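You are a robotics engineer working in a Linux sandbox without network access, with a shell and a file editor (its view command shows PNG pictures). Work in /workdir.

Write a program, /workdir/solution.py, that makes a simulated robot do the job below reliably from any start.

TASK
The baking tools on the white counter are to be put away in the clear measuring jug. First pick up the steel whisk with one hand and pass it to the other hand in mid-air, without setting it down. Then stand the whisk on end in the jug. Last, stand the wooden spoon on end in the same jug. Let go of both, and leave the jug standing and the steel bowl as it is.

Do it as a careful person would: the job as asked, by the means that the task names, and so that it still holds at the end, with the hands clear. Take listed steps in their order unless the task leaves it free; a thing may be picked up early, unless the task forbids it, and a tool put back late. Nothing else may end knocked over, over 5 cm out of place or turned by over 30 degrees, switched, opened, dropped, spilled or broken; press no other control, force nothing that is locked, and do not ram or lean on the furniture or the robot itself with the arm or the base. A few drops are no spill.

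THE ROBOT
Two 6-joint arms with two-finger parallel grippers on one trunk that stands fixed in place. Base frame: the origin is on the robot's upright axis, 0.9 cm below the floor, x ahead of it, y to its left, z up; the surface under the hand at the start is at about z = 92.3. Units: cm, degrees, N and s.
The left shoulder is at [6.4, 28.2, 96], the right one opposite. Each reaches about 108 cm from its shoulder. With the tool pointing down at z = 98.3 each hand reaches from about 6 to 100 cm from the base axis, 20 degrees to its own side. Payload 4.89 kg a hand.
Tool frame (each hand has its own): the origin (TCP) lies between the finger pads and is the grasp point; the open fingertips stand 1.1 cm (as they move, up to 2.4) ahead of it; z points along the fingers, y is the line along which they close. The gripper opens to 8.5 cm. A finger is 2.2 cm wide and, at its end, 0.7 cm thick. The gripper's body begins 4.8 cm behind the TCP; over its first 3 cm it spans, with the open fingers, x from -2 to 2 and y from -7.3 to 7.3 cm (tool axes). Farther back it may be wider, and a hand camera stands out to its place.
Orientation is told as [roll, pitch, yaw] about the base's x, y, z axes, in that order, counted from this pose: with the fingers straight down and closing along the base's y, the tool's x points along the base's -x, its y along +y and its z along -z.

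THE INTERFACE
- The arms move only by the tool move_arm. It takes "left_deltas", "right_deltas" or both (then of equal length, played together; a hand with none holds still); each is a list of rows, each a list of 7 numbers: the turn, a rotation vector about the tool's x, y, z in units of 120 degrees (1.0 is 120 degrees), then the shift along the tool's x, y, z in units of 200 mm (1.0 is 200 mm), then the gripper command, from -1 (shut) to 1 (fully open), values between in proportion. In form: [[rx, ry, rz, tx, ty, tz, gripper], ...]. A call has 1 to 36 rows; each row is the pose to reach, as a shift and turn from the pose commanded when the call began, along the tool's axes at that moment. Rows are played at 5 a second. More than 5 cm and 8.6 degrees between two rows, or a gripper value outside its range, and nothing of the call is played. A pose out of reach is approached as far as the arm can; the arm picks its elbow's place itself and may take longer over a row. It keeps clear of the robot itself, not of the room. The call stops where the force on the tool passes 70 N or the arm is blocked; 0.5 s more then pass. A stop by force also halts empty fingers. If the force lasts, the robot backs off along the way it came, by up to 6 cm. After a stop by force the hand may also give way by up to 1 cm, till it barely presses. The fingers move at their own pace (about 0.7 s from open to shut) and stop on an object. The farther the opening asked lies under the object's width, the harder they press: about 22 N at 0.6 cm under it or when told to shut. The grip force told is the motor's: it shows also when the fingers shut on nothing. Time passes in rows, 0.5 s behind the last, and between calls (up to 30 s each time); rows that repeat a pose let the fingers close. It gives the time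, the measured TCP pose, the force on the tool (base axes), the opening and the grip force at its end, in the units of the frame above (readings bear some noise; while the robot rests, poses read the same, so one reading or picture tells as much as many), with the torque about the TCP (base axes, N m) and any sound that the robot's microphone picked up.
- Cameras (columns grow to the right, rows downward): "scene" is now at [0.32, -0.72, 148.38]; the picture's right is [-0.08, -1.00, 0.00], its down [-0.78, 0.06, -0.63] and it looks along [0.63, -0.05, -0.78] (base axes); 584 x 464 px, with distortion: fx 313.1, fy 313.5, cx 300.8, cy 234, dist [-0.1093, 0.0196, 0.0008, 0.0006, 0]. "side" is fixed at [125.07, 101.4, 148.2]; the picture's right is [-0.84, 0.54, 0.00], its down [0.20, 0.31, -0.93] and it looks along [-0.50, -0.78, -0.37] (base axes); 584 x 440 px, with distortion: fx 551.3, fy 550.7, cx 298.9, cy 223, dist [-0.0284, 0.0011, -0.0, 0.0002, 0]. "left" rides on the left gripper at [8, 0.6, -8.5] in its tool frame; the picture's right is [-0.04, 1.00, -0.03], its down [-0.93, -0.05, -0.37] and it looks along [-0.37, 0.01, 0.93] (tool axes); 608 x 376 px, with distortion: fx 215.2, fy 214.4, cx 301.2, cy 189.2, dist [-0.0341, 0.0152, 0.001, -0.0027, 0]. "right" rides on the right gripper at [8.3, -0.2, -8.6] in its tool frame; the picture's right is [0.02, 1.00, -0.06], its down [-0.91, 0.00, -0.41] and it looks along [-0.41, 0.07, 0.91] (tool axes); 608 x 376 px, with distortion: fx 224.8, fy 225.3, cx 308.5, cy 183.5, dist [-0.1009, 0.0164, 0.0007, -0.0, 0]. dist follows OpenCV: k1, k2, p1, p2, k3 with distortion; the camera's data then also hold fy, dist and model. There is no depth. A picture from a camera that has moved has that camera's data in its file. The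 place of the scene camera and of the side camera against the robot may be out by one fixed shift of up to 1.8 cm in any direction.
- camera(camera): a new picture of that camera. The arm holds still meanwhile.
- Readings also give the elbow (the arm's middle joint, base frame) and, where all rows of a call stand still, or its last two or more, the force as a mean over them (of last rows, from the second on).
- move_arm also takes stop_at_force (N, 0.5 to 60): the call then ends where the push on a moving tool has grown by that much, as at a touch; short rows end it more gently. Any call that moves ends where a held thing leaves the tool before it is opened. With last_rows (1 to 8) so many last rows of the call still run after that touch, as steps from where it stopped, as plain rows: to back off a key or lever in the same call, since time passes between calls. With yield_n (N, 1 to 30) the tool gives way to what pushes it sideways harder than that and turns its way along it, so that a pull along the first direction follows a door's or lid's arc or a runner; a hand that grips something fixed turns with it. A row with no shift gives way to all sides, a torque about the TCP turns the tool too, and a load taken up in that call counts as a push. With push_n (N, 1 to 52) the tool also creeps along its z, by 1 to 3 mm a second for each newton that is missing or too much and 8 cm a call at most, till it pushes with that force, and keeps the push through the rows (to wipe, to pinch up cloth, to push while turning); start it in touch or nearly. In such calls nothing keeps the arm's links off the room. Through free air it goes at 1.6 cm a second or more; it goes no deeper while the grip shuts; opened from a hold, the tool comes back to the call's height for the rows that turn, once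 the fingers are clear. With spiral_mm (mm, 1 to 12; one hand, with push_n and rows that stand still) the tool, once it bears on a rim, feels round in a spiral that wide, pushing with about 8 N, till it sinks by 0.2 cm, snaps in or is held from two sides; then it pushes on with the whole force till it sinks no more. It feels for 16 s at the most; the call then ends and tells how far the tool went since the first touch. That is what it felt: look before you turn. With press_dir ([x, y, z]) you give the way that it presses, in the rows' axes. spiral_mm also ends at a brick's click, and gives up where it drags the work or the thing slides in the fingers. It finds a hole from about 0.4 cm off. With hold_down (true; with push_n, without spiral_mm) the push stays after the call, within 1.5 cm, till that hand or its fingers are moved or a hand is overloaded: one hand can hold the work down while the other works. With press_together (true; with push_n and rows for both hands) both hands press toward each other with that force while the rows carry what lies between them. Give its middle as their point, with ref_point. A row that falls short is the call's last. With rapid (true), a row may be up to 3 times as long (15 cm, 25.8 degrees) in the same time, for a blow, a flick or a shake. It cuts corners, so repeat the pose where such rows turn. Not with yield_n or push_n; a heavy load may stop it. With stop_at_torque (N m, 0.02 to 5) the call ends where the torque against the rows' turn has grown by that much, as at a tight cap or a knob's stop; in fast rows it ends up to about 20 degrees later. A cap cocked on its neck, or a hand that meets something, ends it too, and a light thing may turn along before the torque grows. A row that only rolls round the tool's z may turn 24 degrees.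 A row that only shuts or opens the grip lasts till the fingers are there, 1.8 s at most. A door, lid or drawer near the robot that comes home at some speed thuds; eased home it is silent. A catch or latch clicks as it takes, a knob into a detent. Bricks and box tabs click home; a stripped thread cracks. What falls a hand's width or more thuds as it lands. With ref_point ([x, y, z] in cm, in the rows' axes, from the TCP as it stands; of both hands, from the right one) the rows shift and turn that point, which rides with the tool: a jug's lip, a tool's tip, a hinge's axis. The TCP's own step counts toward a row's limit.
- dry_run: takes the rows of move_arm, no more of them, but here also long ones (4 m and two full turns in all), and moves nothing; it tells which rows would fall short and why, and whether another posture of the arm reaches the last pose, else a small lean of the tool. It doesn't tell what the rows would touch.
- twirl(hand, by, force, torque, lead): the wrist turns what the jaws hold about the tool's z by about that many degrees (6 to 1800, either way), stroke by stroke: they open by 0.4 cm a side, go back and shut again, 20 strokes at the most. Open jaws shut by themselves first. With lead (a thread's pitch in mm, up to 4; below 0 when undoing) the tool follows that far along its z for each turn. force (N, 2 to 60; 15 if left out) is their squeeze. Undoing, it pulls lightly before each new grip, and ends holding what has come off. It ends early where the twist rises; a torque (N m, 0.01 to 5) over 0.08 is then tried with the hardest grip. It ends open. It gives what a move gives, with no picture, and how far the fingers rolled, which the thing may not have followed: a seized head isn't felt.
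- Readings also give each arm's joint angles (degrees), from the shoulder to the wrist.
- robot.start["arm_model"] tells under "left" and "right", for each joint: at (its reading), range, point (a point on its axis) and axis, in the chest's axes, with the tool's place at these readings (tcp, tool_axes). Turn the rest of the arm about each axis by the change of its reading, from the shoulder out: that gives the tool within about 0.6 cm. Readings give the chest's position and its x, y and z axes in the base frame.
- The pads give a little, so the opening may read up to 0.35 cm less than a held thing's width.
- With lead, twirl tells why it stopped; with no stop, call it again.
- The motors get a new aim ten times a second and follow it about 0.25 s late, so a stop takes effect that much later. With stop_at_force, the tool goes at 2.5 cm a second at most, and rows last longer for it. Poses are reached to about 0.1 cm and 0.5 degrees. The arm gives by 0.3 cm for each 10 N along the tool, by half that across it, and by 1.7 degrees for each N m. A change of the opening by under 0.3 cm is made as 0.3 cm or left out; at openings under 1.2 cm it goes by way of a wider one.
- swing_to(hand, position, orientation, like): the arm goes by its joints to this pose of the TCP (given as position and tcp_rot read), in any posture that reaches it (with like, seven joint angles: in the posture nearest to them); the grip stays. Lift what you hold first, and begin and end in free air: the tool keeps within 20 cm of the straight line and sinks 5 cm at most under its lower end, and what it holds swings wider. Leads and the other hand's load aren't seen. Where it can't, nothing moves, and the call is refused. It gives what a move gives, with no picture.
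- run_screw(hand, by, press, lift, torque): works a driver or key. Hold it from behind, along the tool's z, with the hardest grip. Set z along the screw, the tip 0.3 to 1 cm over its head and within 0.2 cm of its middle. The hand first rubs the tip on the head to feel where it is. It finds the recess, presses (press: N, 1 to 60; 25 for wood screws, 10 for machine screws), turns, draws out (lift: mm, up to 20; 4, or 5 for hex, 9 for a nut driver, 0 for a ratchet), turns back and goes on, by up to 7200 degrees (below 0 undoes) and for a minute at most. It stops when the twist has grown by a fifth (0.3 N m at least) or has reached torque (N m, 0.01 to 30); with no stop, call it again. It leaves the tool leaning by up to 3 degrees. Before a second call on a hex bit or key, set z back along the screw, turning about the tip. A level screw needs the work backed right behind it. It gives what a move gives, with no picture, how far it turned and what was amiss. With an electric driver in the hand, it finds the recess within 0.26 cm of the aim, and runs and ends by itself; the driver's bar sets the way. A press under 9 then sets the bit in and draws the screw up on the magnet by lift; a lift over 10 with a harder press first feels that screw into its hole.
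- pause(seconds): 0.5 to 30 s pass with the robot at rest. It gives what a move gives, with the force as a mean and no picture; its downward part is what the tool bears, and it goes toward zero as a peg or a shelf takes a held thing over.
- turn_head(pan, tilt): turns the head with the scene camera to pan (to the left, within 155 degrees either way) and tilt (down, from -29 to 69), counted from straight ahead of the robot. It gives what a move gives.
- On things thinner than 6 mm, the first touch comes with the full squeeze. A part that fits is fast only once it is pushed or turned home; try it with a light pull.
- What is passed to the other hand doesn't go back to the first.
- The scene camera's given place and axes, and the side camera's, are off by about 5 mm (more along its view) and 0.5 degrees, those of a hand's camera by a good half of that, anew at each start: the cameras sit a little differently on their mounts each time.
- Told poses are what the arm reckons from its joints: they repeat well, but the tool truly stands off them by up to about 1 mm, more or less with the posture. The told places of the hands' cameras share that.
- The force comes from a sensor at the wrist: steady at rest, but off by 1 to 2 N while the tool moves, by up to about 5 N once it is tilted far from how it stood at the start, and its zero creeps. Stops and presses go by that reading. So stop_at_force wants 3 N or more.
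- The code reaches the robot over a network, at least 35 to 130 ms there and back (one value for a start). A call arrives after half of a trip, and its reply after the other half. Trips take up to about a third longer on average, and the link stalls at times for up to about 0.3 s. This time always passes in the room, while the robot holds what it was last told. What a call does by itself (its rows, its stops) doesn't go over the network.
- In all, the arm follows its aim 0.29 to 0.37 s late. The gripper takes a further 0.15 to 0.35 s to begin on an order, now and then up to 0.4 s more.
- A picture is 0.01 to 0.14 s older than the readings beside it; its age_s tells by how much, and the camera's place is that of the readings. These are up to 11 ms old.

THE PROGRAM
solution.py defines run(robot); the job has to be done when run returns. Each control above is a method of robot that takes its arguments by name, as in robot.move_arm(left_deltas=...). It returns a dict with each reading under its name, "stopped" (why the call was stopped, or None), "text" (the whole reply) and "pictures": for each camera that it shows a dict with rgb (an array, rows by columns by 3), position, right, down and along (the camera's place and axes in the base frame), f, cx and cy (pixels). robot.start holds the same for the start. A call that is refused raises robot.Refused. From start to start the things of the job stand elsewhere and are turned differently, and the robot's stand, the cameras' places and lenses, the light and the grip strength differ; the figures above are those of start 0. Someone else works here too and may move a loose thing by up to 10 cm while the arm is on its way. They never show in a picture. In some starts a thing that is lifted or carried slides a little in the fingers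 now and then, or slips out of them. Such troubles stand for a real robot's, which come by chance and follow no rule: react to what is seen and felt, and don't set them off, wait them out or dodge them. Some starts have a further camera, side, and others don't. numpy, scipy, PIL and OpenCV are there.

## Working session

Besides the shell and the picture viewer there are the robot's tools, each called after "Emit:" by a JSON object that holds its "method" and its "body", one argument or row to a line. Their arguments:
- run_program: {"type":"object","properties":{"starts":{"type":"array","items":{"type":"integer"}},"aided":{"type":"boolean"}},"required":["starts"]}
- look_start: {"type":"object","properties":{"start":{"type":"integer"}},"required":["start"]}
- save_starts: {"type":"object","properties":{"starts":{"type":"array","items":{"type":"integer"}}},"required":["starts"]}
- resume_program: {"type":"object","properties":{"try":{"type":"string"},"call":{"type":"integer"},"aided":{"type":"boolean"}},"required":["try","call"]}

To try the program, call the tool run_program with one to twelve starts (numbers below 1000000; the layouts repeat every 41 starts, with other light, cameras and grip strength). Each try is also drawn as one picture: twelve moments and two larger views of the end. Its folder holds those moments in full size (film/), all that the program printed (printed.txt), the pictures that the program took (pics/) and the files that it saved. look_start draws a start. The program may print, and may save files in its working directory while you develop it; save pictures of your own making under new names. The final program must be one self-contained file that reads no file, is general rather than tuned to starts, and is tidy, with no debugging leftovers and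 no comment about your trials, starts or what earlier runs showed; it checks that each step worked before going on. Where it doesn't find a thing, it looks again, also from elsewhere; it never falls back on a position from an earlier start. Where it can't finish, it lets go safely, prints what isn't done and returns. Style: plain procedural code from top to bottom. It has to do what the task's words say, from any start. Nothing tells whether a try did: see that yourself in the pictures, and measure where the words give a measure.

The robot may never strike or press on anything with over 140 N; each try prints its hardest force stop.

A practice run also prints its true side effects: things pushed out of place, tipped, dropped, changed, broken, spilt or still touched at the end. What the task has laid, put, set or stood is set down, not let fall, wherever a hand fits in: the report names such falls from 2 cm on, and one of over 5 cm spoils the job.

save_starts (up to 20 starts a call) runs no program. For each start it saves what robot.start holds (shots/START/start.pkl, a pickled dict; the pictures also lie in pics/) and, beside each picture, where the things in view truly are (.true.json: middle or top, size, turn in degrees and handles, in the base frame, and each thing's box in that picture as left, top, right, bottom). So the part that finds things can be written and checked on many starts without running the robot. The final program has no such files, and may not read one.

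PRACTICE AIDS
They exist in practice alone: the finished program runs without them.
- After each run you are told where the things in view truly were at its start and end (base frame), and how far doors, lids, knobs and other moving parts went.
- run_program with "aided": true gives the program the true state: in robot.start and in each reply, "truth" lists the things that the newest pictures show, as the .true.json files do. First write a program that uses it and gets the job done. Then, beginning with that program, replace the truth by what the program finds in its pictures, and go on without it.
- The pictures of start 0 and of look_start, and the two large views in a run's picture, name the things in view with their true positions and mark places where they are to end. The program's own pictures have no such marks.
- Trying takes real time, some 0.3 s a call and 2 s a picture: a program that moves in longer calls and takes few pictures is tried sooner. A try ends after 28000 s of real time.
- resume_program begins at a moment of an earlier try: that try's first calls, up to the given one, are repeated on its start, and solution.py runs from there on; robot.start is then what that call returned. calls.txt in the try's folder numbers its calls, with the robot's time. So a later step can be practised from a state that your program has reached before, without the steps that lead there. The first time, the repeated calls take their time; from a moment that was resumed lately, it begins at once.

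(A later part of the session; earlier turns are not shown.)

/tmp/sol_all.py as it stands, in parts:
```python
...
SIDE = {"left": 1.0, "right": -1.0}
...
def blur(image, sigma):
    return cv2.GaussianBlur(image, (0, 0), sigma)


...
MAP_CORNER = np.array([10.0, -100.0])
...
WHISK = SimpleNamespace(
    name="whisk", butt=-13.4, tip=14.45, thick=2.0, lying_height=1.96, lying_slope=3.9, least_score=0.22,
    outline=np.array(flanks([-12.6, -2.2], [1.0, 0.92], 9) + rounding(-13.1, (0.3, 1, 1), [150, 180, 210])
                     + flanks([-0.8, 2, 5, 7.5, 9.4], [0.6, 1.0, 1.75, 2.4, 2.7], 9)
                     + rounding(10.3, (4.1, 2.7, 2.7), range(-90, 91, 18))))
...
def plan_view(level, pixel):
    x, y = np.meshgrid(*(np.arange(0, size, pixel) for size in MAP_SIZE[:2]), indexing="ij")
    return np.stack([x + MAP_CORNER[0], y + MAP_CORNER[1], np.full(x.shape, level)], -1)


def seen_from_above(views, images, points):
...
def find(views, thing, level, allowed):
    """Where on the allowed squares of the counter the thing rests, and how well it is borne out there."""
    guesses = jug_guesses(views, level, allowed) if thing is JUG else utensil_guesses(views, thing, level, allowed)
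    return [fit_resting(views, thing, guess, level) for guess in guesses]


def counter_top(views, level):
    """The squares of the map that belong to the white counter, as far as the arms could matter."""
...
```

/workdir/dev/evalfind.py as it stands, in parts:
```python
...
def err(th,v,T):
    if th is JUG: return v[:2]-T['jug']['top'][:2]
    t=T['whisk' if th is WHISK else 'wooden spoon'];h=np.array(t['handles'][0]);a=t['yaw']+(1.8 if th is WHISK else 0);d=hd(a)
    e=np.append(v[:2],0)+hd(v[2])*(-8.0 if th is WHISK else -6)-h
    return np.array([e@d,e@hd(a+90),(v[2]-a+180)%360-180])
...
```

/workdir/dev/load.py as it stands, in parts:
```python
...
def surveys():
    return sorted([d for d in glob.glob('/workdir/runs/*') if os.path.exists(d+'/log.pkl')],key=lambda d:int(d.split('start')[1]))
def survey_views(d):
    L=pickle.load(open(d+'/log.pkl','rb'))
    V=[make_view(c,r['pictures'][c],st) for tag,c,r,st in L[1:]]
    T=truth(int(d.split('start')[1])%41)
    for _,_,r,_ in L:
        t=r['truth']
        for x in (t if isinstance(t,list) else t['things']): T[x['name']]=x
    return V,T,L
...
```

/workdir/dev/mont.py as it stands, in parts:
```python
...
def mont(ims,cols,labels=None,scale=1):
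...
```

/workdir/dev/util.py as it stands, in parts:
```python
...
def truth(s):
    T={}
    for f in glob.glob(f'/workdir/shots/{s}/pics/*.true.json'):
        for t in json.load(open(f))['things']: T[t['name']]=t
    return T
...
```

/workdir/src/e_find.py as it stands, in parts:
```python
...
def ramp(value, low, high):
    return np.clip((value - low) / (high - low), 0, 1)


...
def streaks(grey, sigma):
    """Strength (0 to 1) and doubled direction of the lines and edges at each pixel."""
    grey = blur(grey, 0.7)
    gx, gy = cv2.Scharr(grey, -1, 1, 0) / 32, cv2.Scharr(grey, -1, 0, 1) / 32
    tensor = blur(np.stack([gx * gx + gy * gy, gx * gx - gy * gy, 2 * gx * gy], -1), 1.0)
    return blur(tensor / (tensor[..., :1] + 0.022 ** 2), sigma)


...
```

```bash
cd /workdir && cat src/e_find.py && cat dev/load.py dev/util.py dev/evalfind.py dev/mont.py
```

```text
# ---------------------------------------------------------------- finding the whisk, the spoon and the jug

def flanks(stations, radii, count):
    """Outline rows along both sides of a round body. A row holds an ellipsoid on the thing's axis (its station
    and three half-axes), the angle round it (0 toward the head, 90 to the side) and the body's taper."""
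    s = np.linspace(stations[0], stations[-1], count)
    r = np.interp(s, stations, radii)
    return [(a, 0.01, b, b, side, taper) for a, b, taper in zip(s, r, np.gradient(r, s)) for side in (-90, 90)]


def rounding(station, half_axes, angles):
    return [(station, *half_axes, angle, 0) for angle in angles]


WHISK = SimpleNamespace(
    name="whisk", butt=-13.4, tip=14.45, thick=2.0, lying_height=1.96, lying_slope=3.9, least_score=0.22,
    outline=np.array(flanks([-12.6, -2.2], [1.0, 0.92], 9) + rounding(-13.1, (0.3, 1, 1), [150, 180, 210])
                     + flanks([-0.8, 2, 5, 7.5, 9.4], [0.6, 1.0, 1.75, 2.4, 2.7], 9)
                     + rounding(10.3, (4.1, 2.7, 2.7), range(-90, 91, 18))))
SPOON = SimpleNamespace(
    name="spoon", butt=-14.95, tip=14.95, thick=1.25, lying_height=0.7, lying_slope=0.8, least_score=0.3,
    outline=np.array(flanks([-14.2, 5.5], [0.68, 0.55], 14) + rounding(-14.5, (0.45, 0.68, 0.68), [150, 180, 210])
                     + rounding(10.7, (4.25, 2.4, 0.7), range(-133, 134, 19))))
JUG = SimpleNamespace(
    name="jug", height=14.5, floor=0.4, least_score=0.25,
    outline=np.array(flanks([0.7, 13.5], [5.1, 6.0], 10) + rounding(0.1, (0.01, 4.9, 4.9), range(114, 247, 12))))


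def outline(thing, T, eye):
    """A thing's outline seen from eye: points on its axis, the outline's points, and its outward directions."""
    R = T[..., :3, :3]
    centres, half_axes, angle = thing.outline[:, :1] * X, thing.outline[:, 1:4], np.radians(thing.outline[:, 4:5])
    toward = unit((eye - place(T))[..., None, :] @ R - centres)
    side = unit(np.cross(toward, X))
    ahead = np.cross(side, toward)
    outward = unit(np.cos(angle) * ahead * col(np.linalg.norm(half_axes * side, axis=-1))
                   + np.sin(angle) * side * col(np.linalg.norm(half_axes * ahead, axis=-1)))
    back = np.clip(thing.outline[:, 5:] / np.maximum(ahead[..., :1], 0.01), -1, 1)
    outward = np.sqrt(1 - back ** 2) * outward - back * ahead
    edge = centres + half_axes * unit(half_axes * outward)
    return carry(T, centres), carry(T, edge), outward @ np.swapaxes(R, -1, -2)


def ramp(value, low, high):
    return np.clip((value - low) / (high - low), 0, 1)


def woodness(colour):
    warm = colour[..., 0] - colour[..., 2]
    green = colour[..., 1] - (colour[..., 0] + colour[..., 2]) / 2 - 0.07 * warm
    return ramp(warm, 0.08, 0.45) * ramp(np.abs(green), 0.2, 0.1) * ramp(colour[..., 0], -1.1, -0.5)


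def whiteness(colour):
    return ramp(colour.mean(-1), -0.75, -0.45) * ramp(np.ptp(colour, axis=-1), 0.3, 0.18)


def streaks(grey, sigma):
    """Strength (0 to 1) and doubled direction of the lines and edges at each pixel."""
    grey = blur(grey, 0.7)
    gx, gy = cv2.Scharr(grey, -1, 1, 0) / 32, cv2.Scharr(grey, -1, 0, 1) / 32
    tensor = blur(np.stack([gx * gx + gy * gy, gx * gx - gy * gy, 2 * gx * gy], -1), 1.0)
    return blur(tensor / (tensor[..., :1] + 0.022 ** 2), sigma)


def marks(view, thing, near):
    """The image in which a thing's outline is looked for, smoothed to suit its distance."""
    sigma = round(max(0.6, 0.14 * view.focus / np.linalg.norm(near - view.eye)) * 2) / 2
    if (thing.name, sigma) not in view.marks:
        if thing is WHISK:
            image = streaks(view.grey, sigma) * col(1 - 0.8 * woodness(blur(view.colour, 1.5)))
        elif thing is SPOON:
            image = blur(woodness(blur(view.colour, 0.6)), sigma)
        else:
            image = blur(np.stack([view.grey, whiteness(view.colour)], -1), sigma + 0.3)
        view.marks[thing.name, sigma] = image.astype(np.float32)
    return view.marks[thing.name, sigma]


def evidence(view, thing, T):
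    """For each outline point of each pose: how well the view bears it out, and whether the view shows it."""
    image = marks(view, thing, place(T).reshape(-1, 3).mean(0))
    centre, edge, outward = outline(thing, T, view.eye)
    at = project(view, edge)
    step = (project(view, edge + 0.1 * outward) - at) * 10
    size = np.linalg.norm(step, axis=-1, keepdims=True)
    step = step * np.maximum(1, 3.2 / np.maximum(size, 0.1))
    if thing is WHISK:
        along = unit(project(view, edge + 0.1 * np.cross(outward, unit(edge - view.eye))) - at)
        facing = np.stack([np.full(along.shape[:-1], 0.15), along[..., 1] ** 2 - along[..., 0] ** 2,
                           -2 * along[..., 0] * along[..., 1]], -1)
        inner = sample(image, 0.35 * at + 0.65 * project(view, centre))
        value = dot(0.75 * sample(image, at - 0.08 * step) + 0.25 * inner, facing)
        value = value - 0.7 * np.maximum(dot(sample(image, at + 0.9 * step), facing), 0)
    elif thing is SPOON:
        value = sample(image, at - 0.4 * step) - sample(image, at + 0.45 * step)
    else:
        deep, inside, outside = (sample(image, at + k * step) for k in (-1.8, -0.4, 0.4))
        value = np.tanh((outside[..., 0] - inside[..., 0] + 0.4 * np.minimum(deep - inside, 0.05)[..., 0]) / 0.13)
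        value = value * deep[..., 1] * outside[..., 1]
    return value, sample(view.valid, at)


def match(views, thing, T):
    total, shown = 0, 0
    for view in views:
        value, seen = evidence(view, thing, T)
        total, shown = total + np.mean(value * seen, -1), shown + np.mean(seen, -1)
    return total / np.maximum(shown, 0.6 * len(views))


def best_views(views, thing, T, count):
    """The views that show most of the thing, and show it largest."""
    shown = [sample(v.valid, project(v, outline(thing, T, v.eye)[1])).mean() for v in views]
    order = np.argsort([-s ** 2 * v.focus / np.linalg.norm(v.eye - place(T)) for s, v in zip(shown, views)])
    return [views[i] for i in order[:count] if shown[i] > 0.45]


def climb(score, start, spread, rounds=9, tries=120):
    """Seeks the values near start that score highest, by ever narrower random tries."""
    random = np.random.default_rng(0)
    best, spread, top = np.array(start, float), np.array(spread, float), 0.0
    for _ in range(rounds):
        values = best + spread * random.normal(size=(tries, len(best))) * col(np.arange(tries) > 0)
        scores = score(values)
        best, top, spread = values[scores.argmax()], scores.max(), spread * 0.7
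    return best, top


def resting(thing, values, level):
    """Poses of a thing on the counter, from x, y and (for a utensil) its heading."""
    spot = values[..., :1] * X + values[..., 1:2] * Y + level * UP
    if thing is JUG:
        return pose_from(spot, X, UP)
    return pose_from(spot + thing.lying_height * UP, UP, heading(values[..., 2])) @ turn(Y, -thing.lying_slope)


def fit(views, thing, pose_of, start, spread, rounds=9):
    """The values near start whose pose fits the views best, and its score. Each hand's camera sits a little off
    in its own way, so the two may disagree by a small shift."""
    T = pose_of(np.array(start, float))
    groups = {hand: best_views([v for v in views if v.name == hand], thing, T, 3) for hand in SIDE}
    groups = {hand: own for hand, own in groups.items() if own}
    if not groups:
        return np.array(start, float), 0.0

    def score(values):
        poses, apart = pose_of(values[:, 3:]), values[:, :3] * (len(groups) - 1)
        found = [match(own, thing, shift(SIDE[hand] * apart) @ poses) for hand, own in groups.items()]
        return np.mean(found, 0) - 0.12 * dot(apart, apart)

    values, top = climb(score, [0, 0, 0, *start], [0.25, 0.25, 0.25, *spread], rounds)
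    return values[3:], float(top)


def fit_resting(views, thing, start, level):
    return fit(views, thing, lambda values: resting(thing, values, level), start, [0.8, 0.8, 2.5][:len(start)])


def plan_view(level, pixel):
    x, y = np.meshgrid(*(np.arange(0, size, pixel) for size in MAP_SIZE[:2]), indexing="ij")
    return np.stack([x + MAP_CORNER[0], y + MAP_CORNER[1], np.full(x.shape, level)], -1)


def seen_from_above(views, images, points):
    total, shown = 0, 0
    for view, image in zip(views, images):
        pixels = project(view, points)
        seen = sample(view.valid, pixels)
        total, shown = total + sample(image, pixels) * seen, shown + seen
    return total / np.maximum(shown, 1)


def peaks(scores, apart, count):
    rows, cols = np.nonzero((scores == ndimage.maximum_filter(scores, apart)) & (scores > 0))
    return [(rows[i], cols[i]) for i in np.argsort(-scores[rows, cols])[:count]]


def utensil_guesses(views, thing, level, allowed):
    """Likely places and headings of a lying utensil: its shape slid over a plan of the counter."""
    points = plan_view(level + thing.lying_height, 0.5)
    if thing is SPOON:
        images = [woodness(v.colour) for v in views]
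    else:
        images = [streaks(v.grey, 0.5)[..., 0] * ramp(np.ptp(blur(v.colour, 1.5), axis=-1), 0.25, 0.12) for v in views]
    plan = seen_from_above(views, images, points)
    headings, scores = np.arange(0, 360, 5.0), []
    for angle in headings:
        centre, edge, outward = outline(thing, turn(UP, angle), 1000 * UP)
        shape = np.zeros((75, 75), np.float32)
        for spots, weight in ((centre, 0.5), (edge - 0.3 * outward, 0.5), (edge + 1.6 * outward, -1)):
            np.add.at(shape, tuple(np.round(spots[:, :2] * 2 + 37).astype(int).T), weight)
        scores.append(cv2.filter2D(plan, -1, blur(shape, 0.7)))
    scores = np.array(scores)
    best = scores.max(0) * np.kron(allowed, np.ones((2, 2)))
    return [(*points[i, j, :2], headings[scores[:, i, j].argmax()]) for i, j in peaks(best, 9, 6)]


def jug_guesses(views, level, allowed):
    points = plan_view(level, 1.0)
    total, shown = np.zeros(allowed.shape), np.zeros(allowed.shape)
    for view in views:
        value, seen = evidence(view, JUG, resting(JUG, points[allowed], level))
        scores = np.zeros(allowed.shape)
        scores[allowed] = np.mean(value * seen, -1)
        total += ndimage.maximum_filter(scores, 2)
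        shown[allowed] += np.mean(seen, -1)
    return [points[i, j, :2] - 0.5 for i, j in peaks(total / np.maximum(shown, 0.6 * len(views)), 5, 5)]


def find(views, thing, level, allowed):
    """Where on the allowed squares of the counter the thing rests, and how well it is borne out there."""
    guesses = jug_guesses(views, level, allowed) if thing is JUG else utensil_guesses(views, thing, level, allowed)
    return [fit_resting(views, thing, guess, level) for guess in guesses]


def counter_top(views, level):
    """The squares of the map that belong to the white counter, as far as the arms could matter."""
    points = plan_view(level, 1.0)
    near = np.minimum(*(np.linalg.norm(points - foot(hand), axis=-1) for hand in SIDE)) < 122
    white = seen_from_above(views, [ramp(v.grey, -0.4, -0.2) for v in views], points) > 0.75
    labels, _ = ndimage.label(ndimage.binary_opening(white & near, iterations=4))
    largest = np.bincount(labels[labels > 0], minlength=2).argmax()
    top = np.zeros(white.shape, np.uint8)
    return cv2.fillConvexPoly(top, cv2.convexHull(np.argwhere(labels.T == largest).astype(np.int32)), 1) > 0
from util import *
def code():
    g={'__name__':'sol'}
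    src=''.join(open(f).read() for f in sorted(glob.glob('/workdir/src/*.py')))
    open('/tmp/sol_all.py','w').write(src)
    exec(compile(src,'/tmp/sol_all.py','exec'),g); return g
G=code(); globals().update({k:v for k,v in G.items() if not k.startswith('__')})
def surveys():
    return sorted([d for d in glob.glob('/workdir/runs/*') if os.path.exists(d+'/log.pkl')],key=lambda d:int(d.split('start')[1]))
def survey_views(d):
    L=pickle.load(open(d+'/log.pkl','rb'))
    V=[make_view(c,r['pictures'][c],st) for tag,c,r,st in L[1:]]
    T=truth(int(d.split('start')[1])%41)
    for _,_,r,_ in L:
        t=r['truth']
        for x in (t if isinstance(t,list) else t['things']): T[x['name']]=x
    return V,T,L
def show(v): return np.clip(np.exp(v.colour)*200,0,255).astype(np.uint8)[:,:,::-1].copy()
def draw(im,v,th,T,c=(0,0,255),k=1):
    for p in project(v,outline(th,T,v.eye)[1]):
        if abs(p).max()<3000: cv2.circle(im,tuple(np.round((p+.5)*k-.5).astype(int)),1,c,-1)
def crop(v,th,T,others=(),n=300,pad=1.25):
    p=project(v,outline(th,T,v.eye)[1]);p=p[np.abs(p).max(1)<3000];p=np.clip(p,0,v.valid.shape[::-1]);c=(p.max(0)+p.min(0))/2;r=max(20,np.ptp(p,axis=0).max()/2*pad);k=n/2/r
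    im=cv2.warpAffine(show(v),np.array([[k,0,n/2-k*c[0]],[0,k,n/2-k*c[1]]]),(n,n),flags=cv2.INTER_CUBIC)
    for U,colr in others:
        for q in project(v,outline(th,U,v.eye)[1]):
            if abs(q).max()<3000: cv2.circle(im,tuple(np.round((q-c)*k+n/2).astype(int)),1,colr,-1)
    return im
import sys,json,pickle,glob,os
sys.path.insert(0,'/workdir/dev')
import numpy as np, cv2
from mont import mont
np.set_printoptions(precision=2,suppress=True,linewidth=170)
def loadpic(f):
    c=json.load(open(f[:-4]+'.json'))
    for k in ('position','right','down','along','dist'): c[k]=np.array(c[k],float)
    c['rgb']=np.ascontiguousarray(cv2.imread(f)[:,:,::-1]); return c
def proj(c,P):
    d=np.asarray(P,float)-c['position']
    z=d@c['along'];x=d@c['right']/z;y=d@c['down']/z
    k1,k2,p1,p2,k3=c['dist'];r=x*x+y*y;g=1+r*(k1+r*(k2+r*k3))
    return np.stack([c['cx']+c['f']*(x*g+2*p1*x*y+p2*(r+2*x*x)),c['cy']+c['fy']*(y*g+p1*(r+2*y*y)+2*p2*x*y)],-1)
def ortho(c,o,a,b,ra,rb,res):
    u,v=np.meshgrid(np.arange(*ra,res),np.arange(*rb,res))
    q=proj(c,o+u[...,None]*a+v[...,None]*b).astype(np.float32)
    return cv2.remap(c['rgb'],q[...,0],q[...,1],cv2.INTER_CUBIC)[:,:,::-1].copy()
def truth(s):
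    T={}
    for f in glob.glob(f'/workdir/shots/{s}/pics/*.true.json'):
        for t in json.load(open(f))['things']: T[t['name']]=t
    return T
def hd(a): return np.array([np.cos(np.radians(a)),np.sin(np.radians(a)),0])
import sys,time;sys.path.insert(0,'/workdir/dev')
from load import *
from multiprocessing import Pool
cv2.setNumThreads(1)
def err(th,v,T):
    if th is JUG: return v[:2]-T['jug']['top'][:2]
    t=T['whisk' if th is WHISK else 'wooden spoon'];h=np.array(t['handles'][0]);a=t['yaw']+(1.8 if th is WHISK else 0);d=hd(a)
    e=np.append(v[:2],0)+hd(v[2])*(-8.0 if th is WHISK else -6)-h
    return np.array([e@d,e@hd(a+90),(v[2]-a+180)%360-180])
def one(d):
    s=int(d.split('start')[1]);V,T,L=survey_views(d);V=[v for v in V if v.name!='scene'];z=T['whisk']['foot_top_z'][0]
    top=counter_top(V,z);o='%3d'%s;t=time.time()
    for th in (WHISK,SPOON,JUG):
        F=find(V if th is not JUG else V[-10::3]+V[-2:-1],th,z,top)
        ok=[np.abs(err(th,v,T)/[1,1,4][:len(v)]).max()<2.5 for v,_ in F]
        good=[(sc,i) for i,(v,sc) in enumerate(F) if ok[i]];bad=max([sc for i,(v,sc) in enumerate(F) if not ok[i]],default=0)
        if good:
            sc,i=max(good);o+=' | #%d %.2f (%.2f)%s %-17s'%(ok.index(True),sc,bad,'!' if bad>sc-0.05 else ' ',' '.join('%.1f'%x for x in err(th,F[i][0],T)))
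        else: o+=' | MISSED (%.2f)                   '%bad
    P=plan_view(z,1.0);im=np.clip(np.exp(seen_from_above(V,[v.grey for v in V],P))*200,0,255).astype(np.uint8);im=cv2.cvtColor(im,cv2.COLOR_GRAY2BGR);im[top,0]//=2
    return o+' %.1fs'%(time.time()-t),im[::-1,::-1]
if __name__=='__main__':
    D=[d for d in surveys() if len(sys.argv)<2 or d.split('start')[1] in sys.argv[1:]]
    with Pool(2) as p: R=p.map(one,D)
    print('\n'.join(r[0] for r in R));cv2.imwrite('/tmp/a.png',mont([r[1] for r in R],7,[r[0][:3] for r in R]))
import sys,cv2,numpy as np
def mont(ims,cols,labels=None,scale=1):
    ims=[cv2.resize(i,None,fx=scale,fy=scale,interpolation=cv2.INTER_AREA if scale<1 else cv2.INTER_CUBIC) for i in ims]
    h=max(i.shape[0] for i in ims);w=max(i.shape[1] for i in ims)
    rows=(len(ims)+cols-1)//cols
    M=np.zeros((rows*h,cols*w,3),np.uint8)
    for k,i in enumerate(ims):
        if i.ndim==2:i=cv2.cvtColor(i,cv2.COLOR_GRAY2BGR)
        i=i.copy()
        if labels: cv2.putText(i,str(labels[k]),(4,16),0,0.55,(0,255,255),2)
        M[k//cols*h:k//cols*h+i.shape[0],k%cols*w:k%cols*w+i.shape[1]]=i
    return M
if __name__=='__main__':
    out,cols,scale=sys.argv[1],int(sys.argv[2]),float(sys.argv[3])
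    fs=sys.argv[4:]
    cv2.imwrite(out,mont([cv2.imread(f) for f in fs],cols,[f.split('/')[-3]+'/'+f.split('/')[-1][:-4] if f.count('/')>1 else f for f in fs],scale))
```

```bash
cd /workdir && cat solution.py | tail -90; python3 - <<'E'
import sys;sys.path.insert(0,'dev')
from util import *
T=truth(0)
for k,v in T.items(): print(k,v)
for s in range(41):
    T=truth(s);w=T['whisk'];p=T['wooden spoon'];j=T['jug']
    def m(t): return t.get('middle',t.get('top'))
    print(s,'W',np.round(m(w)[:2]),round(w['yaw']),'S',np.round(m(p)[:2]),round(p['yaw']),'J',np.round(m(j)[:2]),j.get('yaw'))
E
```

```text
    return [g.ravel() for g in np.meshgrid(*ranges, indexing="ij")]


def foot(hand):
    return ARM_FOOT * [1, SIDE[hand], 1]


def joints_for(hand, T):
    """Joint angles (elbow up) for tool poses; NaN where a pose is out of reach."""
    mirror = np.array([1, SIDE[hand], 1])
    x, z = axis(T, 0) * mirror, axis(T, 2) * mirror
    wrist = place(T) * mirror - HAND_LENGTH * z - ARM_FOOT
    with np.errstate(invalid="ignore"):
        swing = bearing(wrist) + np.degrees(np.arcsin(WRIST_OFFSET / np.hypot(wrist[..., 0], wrist[..., 1])))
        out, across = heading(swing), heading(swing + 90)
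        pitch = np.arctan2(-dot(z, out), -z[..., 2])
        link = col(np.cos(pitch)) * out - col(np.sin(pitch)) * UP
        end = wrist - WRIST_LINK * link
        a, b = dot(end, out), end[..., 2]
        bend = np.arccos((a * a + b * b - UPPER_ARM ** 2 - FOREARM ** 2) / (2 * UPPER_ARM * FOREARM))
        lean = np.arctan2(a, b) - np.arctan2(FOREARM * np.sin(bend), UPPER_ARM + FOREARM * np.cos(bend))
        roll = np.arctan2(dot(x, np.cross(z, link)), -dot(x, link))
        q = np.degrees(np.stack([-np.radians(swing), lean, bend, lean + bend - pitch,
                                 np.arccos(-dot(z, across)), roll], -1))
    return np.where(((q > JOINT_LOW) & (q < JOINT_HIGH)).all(-1, keepdims=True), q, np.nan)


def arm_at(hand, q):
    """Tool poses for joint angles, and the corners of the arm from the shoulder to the wrist."""
    out, across = heading(-q[..., 0]), heading(90 - q[..., 0])
    lean, bend, nod, tilt, roll = (col(np.radians(q[..., i])) for i in range(1, 6))
    pitch = lean + bend - nod
    link = np.cos(pitch) * out - np.sin(pitch) * UP
    z = -np.cos(tilt) * across - np.sin(tilt) * (np.sin(pitch) * out + np.cos(pitch) * UP)
    x = np.sin(roll) * np.cross(z, link) - np.cos(roll) * link
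    elbow = ARM_FOOT + UPPER_ARM * (np.sin(lean) * out + np.cos(lean) * UP)
    end = elbow + FOREARM * (np.sin(lean + bend) * out + np.cos(lean + bend) * UP)
    inward = -WRIST_OFFSET * across
    wrist = end + inward + WRIST_LINK * link
    corners = np.stack([ARM_FOOT + inward, elbow + inward, elbow, end, end + inward, wrist], -2)
    mirror = np.array([1, SIDE[hand], 1])
    return pose_from((wrist + HAND_LENGTH * z) * mirror, z * mirror, x * mirror), corners * mirror
import pickle
S = {}
def tool_pose(r, hand):
    R = Rotation.from_euler("xyz", r[hand + "_tcp_rot"], degrees=True).as_matrix()
    return pose_from(r[hand + "_position"], -R[:, 2], -R[:, 0])

def go(robot, goals):
    q0 = {h: np.delete(S["r"][h + "_joint angles"], 2) for h in goals}
    n = 2
    while True:
        t = np.linspace(0, 1, n + 1)
        paths = {h: arm_at(h, q0[h] + col(t) * (joints_for(h, T) - q0[h]))[0] for h, T in goals.items()}
        if all(np.linalg.norm(np.diff(place(P), axis=0), axis=1).max() < 4 and np.degrees(Rotation.from_matrix((np.linalg.inv(P[:-1]) @ P[1:])[:, :3, :3]).magnitude()).max() < 7 for P in paths.values()):
            break
        n += 1
    args = {}
    for h, P in paths.items():
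        D = np.linalg.inv(tool_pose(S["r"], h)) @ np.concatenate([P[1:], P[-1:]])
        args[h + "_deltas"] = np.column_stack([np.degrees(Rotation.from_matrix(D[:, :3, :3]).as_rotvec()) / 120, place(D) / 20, np.ones(len(D))]).tolist()
    S["r"] = robot.move_arm(**args)
    if S["r"]["stopped"]: print(S["r"]["stopped"])

def run(robot):
    S["r"] = r = robot.start
    LOG = [("start", None, r, r)]
    ahead = bearing(np.add(r["left_position"], r["right_position"])) * 0.5 + r["head pan, tilt"][0] * 0.5
    sight = {}
    for h in SIDE:
        c = r["pictures"][h]; T = tool_pose(r, h); R = T[:3, :3]
        a = R.T @ c["along"]
        top = np.arctan2(-a[0], a[2]) - np.arctan2(c["cy"], c["f"])
        mid = (top + np.radians(34)) / 2
        sight[h] = pose_from(R.T @ (c["position"] - place(T)), [-np.sin(mid), 0, np.cos(mid)], X)
    W = turn(UP, ahead)
    for i, (x, tx) in enumerate(zip([36, 40, 44, 49, 54, 59, 64, 68], [48, 52, 58, 68, 78, 86, 92, 96])):
        goals = {}
        for h in SIDE:
            eye, target = carry(W, np.array([[x, SIDE[h] * 19 + 3 * (-1) ** i, 138], [tx, SIDE[h] * 12 - 3, 92]]))
            for k in range(60):
                T = pose_from(eye, target - eye, -axis(W, 0)) @ np.linalg.inv(sight[h])
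                q = joints_for(h, T)
                if q[2] > 25: break
                eye = eye + unit((foot(h) - eye) * [1, 1, 0])
            goals[h] = T
        go(robot, goals)
        for c in ["left", "right"] + (["scene"] if i == 5 else []):
            LOG.append(("survey%d" % i, c, robot.camera(camera=c), S["r"]))
    pickle.dump(LOG, open("log.pkl", "wb"))
whisk {'name': 'whisk', 'centre': [55.2, -13.7, 95.0], 'size': [28.9, 5.6, 5.3], 'yaw': 83.0, 'tilt': 0, 'foot_top_z': [92.3, 97.6], 'handles': [[54.5, -21.7, 93.7]], 'box': [-15, 170, 92, 208]}
jug {'name': 'jug', 'top': [90.2, 23.9, 92.7], 'size': [7.2, 7.2], 'yaw': -9.0}
wooden spoon {'name': 'wooden spoon', 'centre': [75.8, 12.3, 93.1], 'size': [29.9, 4.8, 1.6], 'yaw': 137.0, 'tilt': 0, 'foot_top_z': [92.3, 93.9], 'handles': [[80.2, 8.3, 93.0]], 'box': [217, 221, 258, 265]}
tomato ketchup bottle flip lid {'name': 'tomato ketchup bottle flip lid', 'centre': [68.3, -14.5, 112.4], 'handles': [[67.1, -16.3, 112.0]], 'moves': 'turns', 'axis': [-0.84, 0.55, 0.0], 'pivot': [69.4, -12.8, 112.0], 'now': -0.0, 'shut_open': [0.0, 150.0]}
tomato ketchup bottle {'name': 'tomato ketchup bottle', 'centre': [68.3, -14.5, 102.1], 'size': [8.2, 5.2, 19.5], 'yaw': -33.0, 'tilt': 0, 'foot_top_z': [92.3, 111.9], 'box': [-19, 231, 62, 313]}
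measuring jug {'name': 'measuring jug', 'centre': [91.6, 23.7, 99.6], 'size': [17.3, 12.0, 14.5], 'yaw': -9.0, 'tilt': 0, 'foot_top_z': [92.3, 106.8], 'handles': [[99.6, 22.5, 100.3]], 'box': [235, 305, 304, 381]}
tumbler {'name': 'tumbler', 'centre': [74.6, -1.5, 96.9], 'size': [8.0, 7.8, 9.2], 'yaw': 32.0, 'tilt': 0, 'foot_top_z': [92.3, 101.5], 'box': [59, 258, 153, 336]}Traceback (most recent call last):
  File "<stdin>", line 8, in <module>
TypeError: 'NoneType' object is not subscriptable
```

View /workdir/start0/pics/000_side.png

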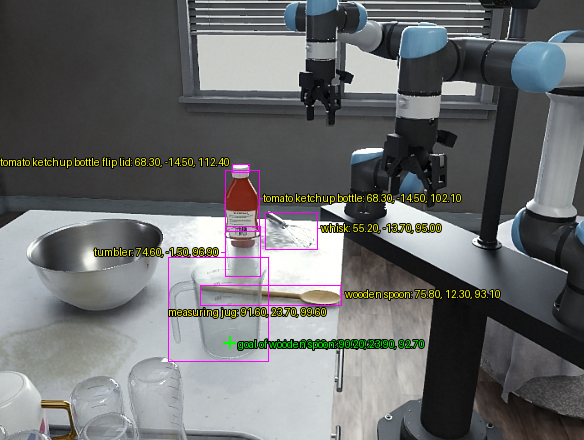

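View /workdir/start0/pics/000_scene.png

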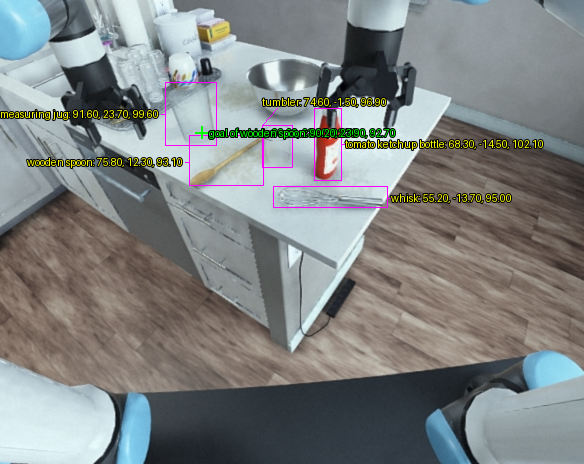

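```bash
cd /workdir && python3 - <<'E'
import sys;sys.path.insert(0,'dev')
from util import *
for s in range(41):
    T=truth(s);w=T['whisk'];p=T['wooden spoon'];j=T['jug']
    m=lambda t: '%4.0f %4.0f'%tuple((t.get('centre') or t.get('top'))[:2])
    o=' '.join('%s(%.0f,%.0f,h%.0f)'%(k.split()[-1][:6],*v['centre'][:2],v['size'][2]) for k,v in T.items() if 'size' in v and len(v['size'])==3 and k not in('whisk','wooden spoon','measuring jug'))
    print(s,'W',m(w),'%4.0f'%w['yaw'],'S',m(p),'%4.0f'%p['yaw'],'J',m(j),'%4.0f'%j.get('yaw'),o)
E
```

```text
0 W   55  -14   83 S   76   12  137 J   90   24   -9 bottle(68,-14,h20) tumble(75,-2,h9)
1 W   56  -11   43 S   78  -20   19 J  104    8  130 orname(81,5,h15)
2 W   81   -1   31 S  103   -6   91 J   96   19   49 orname(71,13,h18)
3 W   64    5 -169 S   87   -1 -109 J   98   28  141 soap(76,27,h22)
4 W   64  -29  148 S   96   -2   47 J   74   13  -57 orname(67,-5,h14) tumble(74,-20,h9)
5 W   60   -4   -3 S   86  -22   47 J   82   24  -66 
6 W   57  -17  124 S   83   -0   40 J   84   23  112 lid(78,-35,h2) tumble(67,7,h9) jar(78,-35,h11)
7 W   57   -2   81 S   60  -29 -165 J   78   16    3 soup(73,-3,h11) tumble(62,-45,h9)
8 W   58  -19  -70 S   76    1 -176 J   98   27  128 orname(67,17,h16) tumble(77,-11,h9)
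9 W   59    5 -141 S   62   -6 -137 J   90   14   64 lid(61,-30,h2) jar(61,-30,h10)
10 W   50  -13 -137 S   72  -20   31 J   86    6   36 bottle(75,-44,h20)
11 W   54  -22   97 S   77    0  151 J   98   18   42 bottle(70,-19,h20) beans(72,-40,h11) plug(51,-12,h3)
12 W   74    6  -16 S   86  -10   36 J   90   29    7 soap(82,-30,h22)
13 W   53   -3   38 S   79  -12 -129 J   83   13  136 
14 W   54  -28  135 S   62  -23  133 J   94   10  -16 
15 W   64    4 -145 S   82  -15 -143 J   96    8  -68 orname(59,-33,h15) orname(83,-45,h17)
16 W   92  -24   40 S   96    4 -127 J   80   26   90 box(71,9,h19) soup(73,-7,h11)
17 W   55   -0 -145 S   73  -19   41 J   93    6   17 box(78,-50,h29)
18 W   63  -14 -100 S   88  -28 -147 J   87   19  -49 
19 W   47  -16 -170 S   88  -21 -179 J   93   12 -176 tumble(78,-34,h9)
20 W   72   -4   51 S   90   -4 -167 J   94   26  -34 lid(62,-31,h1) jar(62,-31,h10)
21 W   48   35  -19 S   44   57  154 J   52   87 -131 bottle(73,53,h18)
22 W   56   -3 -151 S   88   -9   56 J   88   28   47 soup(72,-10,h11) flour(71,-42,h19) lid(86,11,h2) jar(86,11,h11)
23 W   79   40  -56 S   60   60 -175 J   72   76  -19 orname(57,35,h16)
24 W   44  -12  136 S   94    8   30 J   86   26 -115 plug(49,-4,h3)
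25 W   61  -27  145 S   71    5  146 J   88   19 -114 
26 W   60   -3   59 S   78  -17 -141 J   91   19  121 
27 W   65  -10  -41 S   84  -24   77 J   77   13 -125 
28 W   63    1 -129 S   75   -8 -152 J   89   26   22 lid(71,-30,h2)
29 W   73  -42  -66 S   89  -15  -53 J   88   17  119 soup(75,-19,h11)
30 W   59    2   51 S   73   -3 -120 J  103   16   49 
31 W   69   -7  -92 S   82  -25   25 J   98   14  162 
32 W   59  -22 -140 S   83  -33  154 J   88    7   44 
33 W   51  -12   74 S   86    2   54 J  105   19  -20 bottle(70,10,h20)
34 W   74    6  155 S   81  -25   47 J   79   28 -158 
35 W   58  -12 -139 S   77  -22 -128 J   86   22  -39 
36 W   58   -8  125 S   88  -12   93 J   86   30 -152 
37 W   64    7   53 S   66  -16 -132 J   94   14   73 bowl(98,-28,h12)
38 W   70   12 -145 S   80  -10 -118 J   96   20  -51 
39 W   76    0 -106 S   86  -26 -132 J   91   24  -28 orname(61,-32,h19)
40 W   56  -12   25 S   61  -28 -162 J   85    8    6 lid(77,-13,h2) jar(77,-13,h10)
```

```bash
cd /workdir && cat > dev/falsew.py <<'E'
import sys,time;sys.path.insert(0,'/workdir/dev')
from evalfind import *
def two(d):
    s=int(d.split('start')[1]);V,T,L=survey_views(d);V=[v for v in V if v.name!='scene'];z=T['whisk']['foot_top_z'][0]
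    top=counter_top(V,z);F=find(V,WHISK,z,top)
    P=plan_view(z+1.5,0.4);im=np.clip(np.exp(np.stack([seen_from_above(V,[v.colour[...,k].copy() for v in V],P) for k in (2,1,0)],-1))*200,0,255).astype(np.uint8)
    c,_=cv2.findContours(cv2.resize(top.astype(np.uint8),None,fx=2.5,fy=2.5),0,1);cv2.drawContours(im,c,-1,(255,0,0),1)
    im=im[::-1,::-1].copy();H,W=im.shape[:2]
    px=lambda p:(int(W-1-(p[1]-MAP_CORNER[1])*2.5),int(H-1-(p[0]-MAP_CORNER[0])*2.5))
    for v,sc in F:
        a=np.append(v[:2],0);ok=np.abs(err(WHISK,v,T)/[1,1,4]).max()<2.5
        cv2.arrowedLine(im,px(a-14*hd(v[2])),px(a+14*hd(v[2])),(0,160,0) if ok else (0,0,255),1);cv2.putText(im,'%.2f'%sc,px(a+14*hd(v[2])),0,.4,(0,160,0) if ok else (0,0,255),1)
    return im[20:290,110:450],s
if __name__=='__main__':
    D=[d for d in surveys() if d.split('start')[1] in sys.argv[1:]]
    with Pool(2) as p: R=p.map(two,D)
    cv2.imwrite('/tmp/a.png',mont([r[0] for r in R],4,[r[1] for r in R]))
E
OMP_NUM_THREADS=1 python3 dev/falsew.py 43 53 57 48 52 58 77 62
```

```text
(no output)
```

View /tmp/a.png

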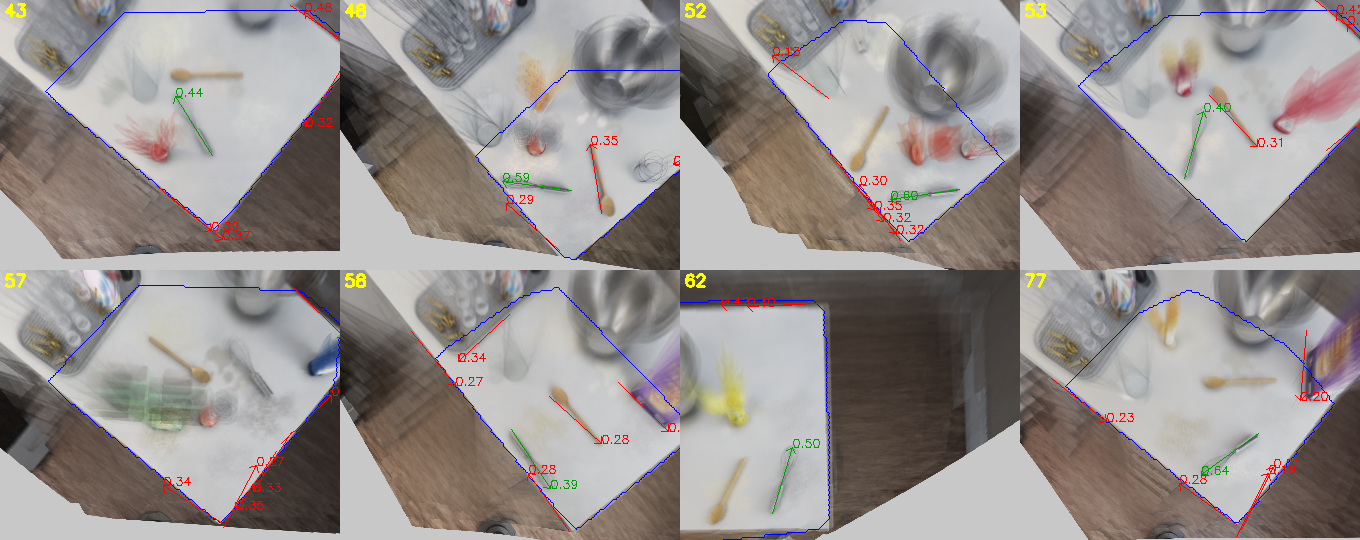

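```bash
cd /workdir && python3 - <<'E'
import re
s=open('src/e_find.py').read()
s=s.replace('''        images = [streaks(v.grey, 0.5)[..., 0] * ramp(np.ptp(blur(v.colour, 1.5), axis=-1), 0.25, 0.12) for v in views]
''','''        images = [steeliness(v) for v in views]
''')
s=s.replace('''def marks(view, thing, near):''','''def steeliness(view):
    """How much each pixel looks like a part of something thin and grey on white ground."""
    ground = cv2.morphologyEx(blur(view.grey, 0.7), cv2.MORPH_CLOSE, cv2.getStructuringElement(cv2.MORPH_ELLIPSE, (17, 17)))
    lines = streaks(view.grey - ground, 0.5)[..., 0]
    return lines * ramp(ground, -0.7, -0.4) * ramp(np.ptp(blur(view.colour, 1.5), axis=-1), 0.25, 0.12)


def marks(view, thing, near):''')
s=s.replace('''    largest = np.bincount(labels[labels > 0], minlength=2).argmax()
    top = np.zeros(white.shape, np.uint8)
    return cv2.fillConvexPoly(top, cv2.convexHull(np.argwhere(labels.T == largest).astype(np.int32)), 1) > 0''','''    largest = np.bincount(labels[labels > 0], minlength=2).argmax()
    top = np.zeros(white.shape, np.uint8)
    return cv2.fillConvexPoly(top, cv2.convexHull(np.argwhere(((labels == largest) & white).T).astype(np.int32)), 1) > 0''')
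s=s.replace('''    white = seen_from_above(views, [ramp(v.grey, -0.4, -0.2) for v in views], points) > 0.75
    labels, _ = ndimage.label(ndimage.binary_opening(white & near, iterations=4))
''','''    white = seen_from_above(views, [ramp(v.grey, -0.5, -0.3) for v in views], points) > 0.7
    white = ndimage.binary_opening(white & near, iterations=3)
    labels, _ = ndimage.label(ndimage.binary_dilation(white, iterations=3))
''')
s=s.replace("for hand in SIDE)) < 122","for hand in SIDE)) < 130")
open('src/e_find.py','w').write(s)
E
OMP_NUM_THREADS=1 python3 dev/evalfind.py
```

```text
 41 | #0 0.56 (0.44)  -0.5 0.2 -1.8     | #0 0.75 (0.26)  -0.3 0.1 0.5      | #0 0.78 (0.38)  0.1 -0.3          4.8s
 42 | #0 0.56 (0.48)  -0.8 -0.2 0.4     | #0 0.49 (0.19)  -0.0 0.0 -0.0     | #1 0.62 (0.38)  -0.2 -0.1         4.5s
 43 | #0 0.44 (0.48)! -0.6 -0.7 -0.2    | #0 0.50 (0.16)  -0.6 0.4 -0.2     | #0 0.75 (0.36)  -0.1 -0.6         4.3s
 44 | #0 0.48 (0.47)! 0.1 0.3 -2.1      | #0 0.75 (0.24)  0.2 -0.3 -0.4     | #0 0.65 (0.37)  -0.3 -0.4         4.3s
 45 | #0 0.51 (0.45)  -0.8 0.3 -1.5     | #0 0.83 (0.25)  0.2 -0.2 -0.2     | #0 0.60 (0.36)  0.3 0.2           4.4s
 46 | #0 0.53 (0.40)  -0.0 0.0 -1.0     | #0 0.77 (0.22)  0.3 0.2 -0.3      | #0 0.68 (0.30)  0.2 -0.1          4.7s
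 47 | #0 0.58 (0.50)  -0.7 0.1 -1.1     | #0 0.72 (0.21)  0.1 0.2 -0.3      | #0 0.66 (0.39)  -0.1 0.1          4.5s
 48 | #0 0.59 (0.49)  -0.1 -0.1 -0.9    | #0 0.80 (0.38)  -0.0 0.1 -0.4     | #0 0.81 (0.35)  -0.2 0.3          4.5s
 49 | #0 0.51 (0.45)  -1.1 -0.6 0.2     | #0 0.92 (0.57)  0.5 -0.0 -0.4     | #0 0.67 (0.35)  -0.3 -0.0         4.3s
 50 | #0 0.54 (0.47)  -0.0 0.0 -1.3     | #0 0.74 (0.28)  0.3 -0.0 0.2      | #0 0.73 (0.25)  -0.1 -0.1         4.4s
 51 | #0 0.52 (0.42)  0.3 0.4 -2.0      | #0 0.78 (0.23)  -0.2 -0.1 0.3     | #0 0.77 (0.34)  -0.0 -0.3         4.5s
 52 | #0 0.60 (0.44)  -0.5 -0.1 -1.2    | #0 0.88 (0.46)  -0.1 0.1 0.3      | #0 0.72 (0.31)  0.3 -0.0          4.4s
 53 | #0 0.40 (0.34)  -0.4 -0.1 -1.1    | #0 0.65 (0.22)  -0.2 -0.1 0.1     | #0 0.63 (0.31)  0.1 -0.0          4.7s
 54 | #0 0.48 (0.28)  -0.1 0.3 -1.2     | #0 0.67 (0.31)  0.1 -0.3 -0.4     | #0 0.58 (0.29)  -0.2 0.1          4.9s
 55 | #0 0.55 (0.31)  -0.3 0.0 -1.1     | #0 0.79 (0.23)  0.1 -0.1 -0.2     | #0 0.81 (0.33)  0.1 0.3           4.5s
 56 | #0 0.51 (0.44)  -0.1 0.5 -1.2     | #0 0.84 (0.26)  0.1 0.2 0.5       | #0 0.80 (0.29)  0.2 -0.4          4.7s
 57 | #4 0.45 (0.40)  -0.1 -1.1 1.4     | #0 0.76 (0.24)  -0.1 0.0 0.4      | #0 0.47 (0.32)  -0.3 -0.5         4.4s
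 58 | #0 0.42 (0.33)  -0.4 -0.3 -0.6    | #0 0.79 (0.24)  -0.0 -0.1 -0.4    | #0 0.74 (0.35)  0.1 -0.1          4.8s
 59 | #0 0.57 (0.46)  -0.2 -0.3 -1.5    | #0 0.81 (0.24)  0.5 -0.2 0.6      | #0 0.53 (0.29)  -0.6 -0.3         4.8s
 60 | #0 0.49 (0.37)  -0.1 0.2 -1.6     | #0 0.73 (0.44)  -0.0 -0.1 -0.3    | #0 0.73 (0.33)  0.2 -0.0          4.7s
 61 | #0 0.53 (0.53)! -0.3 0.0 -0.4     | #0 0.80 (0.26)  0.3 -0.1 -0.3     | #0 0.60 (0.37)  -0.2 -0.1         4.7s
 62 | #0 0.50 (0.46)! -0.0 -0.3 -0.3    | #0 0.77 (0.33)  -0.0 0.1 -0.1     | #0 0.66 (0.30)  0.1 -0.2          4.5s
 63 | #0 0.53 (0.49)! -0.2 -0.1 -1.0    | #0 0.60 (0.22)  0.1 0.1 0.2       | #0 0.59 (0.32)  -0.2 -0.1         5.0s
 65 | #0 0.58 (0.46)  -0.9 0.5 -2.1     | #0 0.72 (0.20)  -0.3 0.0 -0.4     | #0 0.74 (0.33)  -0.3 -0.3         5.0s
 66 | #0 0.56 (0.34)  -0.5 -0.1 -0.8    | #0 0.80 (0.24)  0.3 -0.2 0.4      | #0 0.77 (0.34)  -0.0 0.1          4.9s
 67 | #0 0.51 (0.37)  -0.2 -0.2 -0.4    | #0 0.69 (0.21)  -0.3 -0.2 0.1     | #0 0.63 (0.14)  0.0 0.0           5.0s
 68 | #0 0.43 (0.57)! -0.9 0.1 -1.5     | #0 0.57 (0.34)  0.3 0.1 0.3       | #0 0.73 (0.33)  -0.2 -0.0         4.8s
 69 | #0 0.50 (0.43)  -0.4 0.3 -1.5     | #0 0.86 (0.25)  -0.1 0.2 -0.1     | #0 0.72 (0.42)  0.4 0.1           4.9s
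 70 | #0 0.53 (0.44)  -0.8 -0.1 -1.1    | #0 0.84 (0.24)  0.2 -0.1 -0.5     | #0 0.80 (0.36)  0.1 -0.4          4.8s
 71 | #0 0.47 (0.44)! -0.2 -0.2 -0.3    | #0 0.77 (0.41)  0.2 -0.1 0.3      | #0 0.74 (0.42)  -0.2 -0.3         5.0s
 73 | #0 0.50 (0.43)  -0.3 0.5 -2.1     | #0 0.88 (0.30)  -0.0 -0.3 0.1     | #0 0.77 (0.34)  0.3 -0.1          4.5s
 74 | #0 0.59 (0.39)  -0.3 0.3 -2.0     | #0 0.81 (0.25)  0.2 0.2 0.1       | #0 0.61 (0.36)  -0.1 -0.2         4.7s
 75 | #0 0.52 (0.44)  -0.8 -0.2 -0.7    | #0 0.72 (0.19)  0.2 0.1 -0.2      | #0 0.71 (0.33)  -0.2 0.0          4.8s
 77 | #0 0.64 (0.35)  -0.3 0.5 -1.8     | #0 0.72 (0.34)  -0.2 0.2 -0.4     | #0 0.79 (0.28)  -0.2 -0.3         4.6s
 79 | #0 0.51 (0.48)! 0.2 0.1 -1.0      | #0 0.85 (0.27)  0.3 -0.2 0.4      | #0 0.64 (0.38)  -0.5 -0.5         4.6s
 80 | #0 0.56 (0.44)  -0.1 -0.0 -1.4    | #0 0.93 (0.28)  0.3 -0.1 0.0      | #0 0.74 (0.37)  -0.1 0.2          4.9s
 83 | #0 0.55 (0.50)! -0.8 -0.2 -0.3    | #0 0.78 (0.24)  -0.2 -0.0 -0.0    | #0 0.73 (0.42)  -0.2 -0.2         5.0s
```

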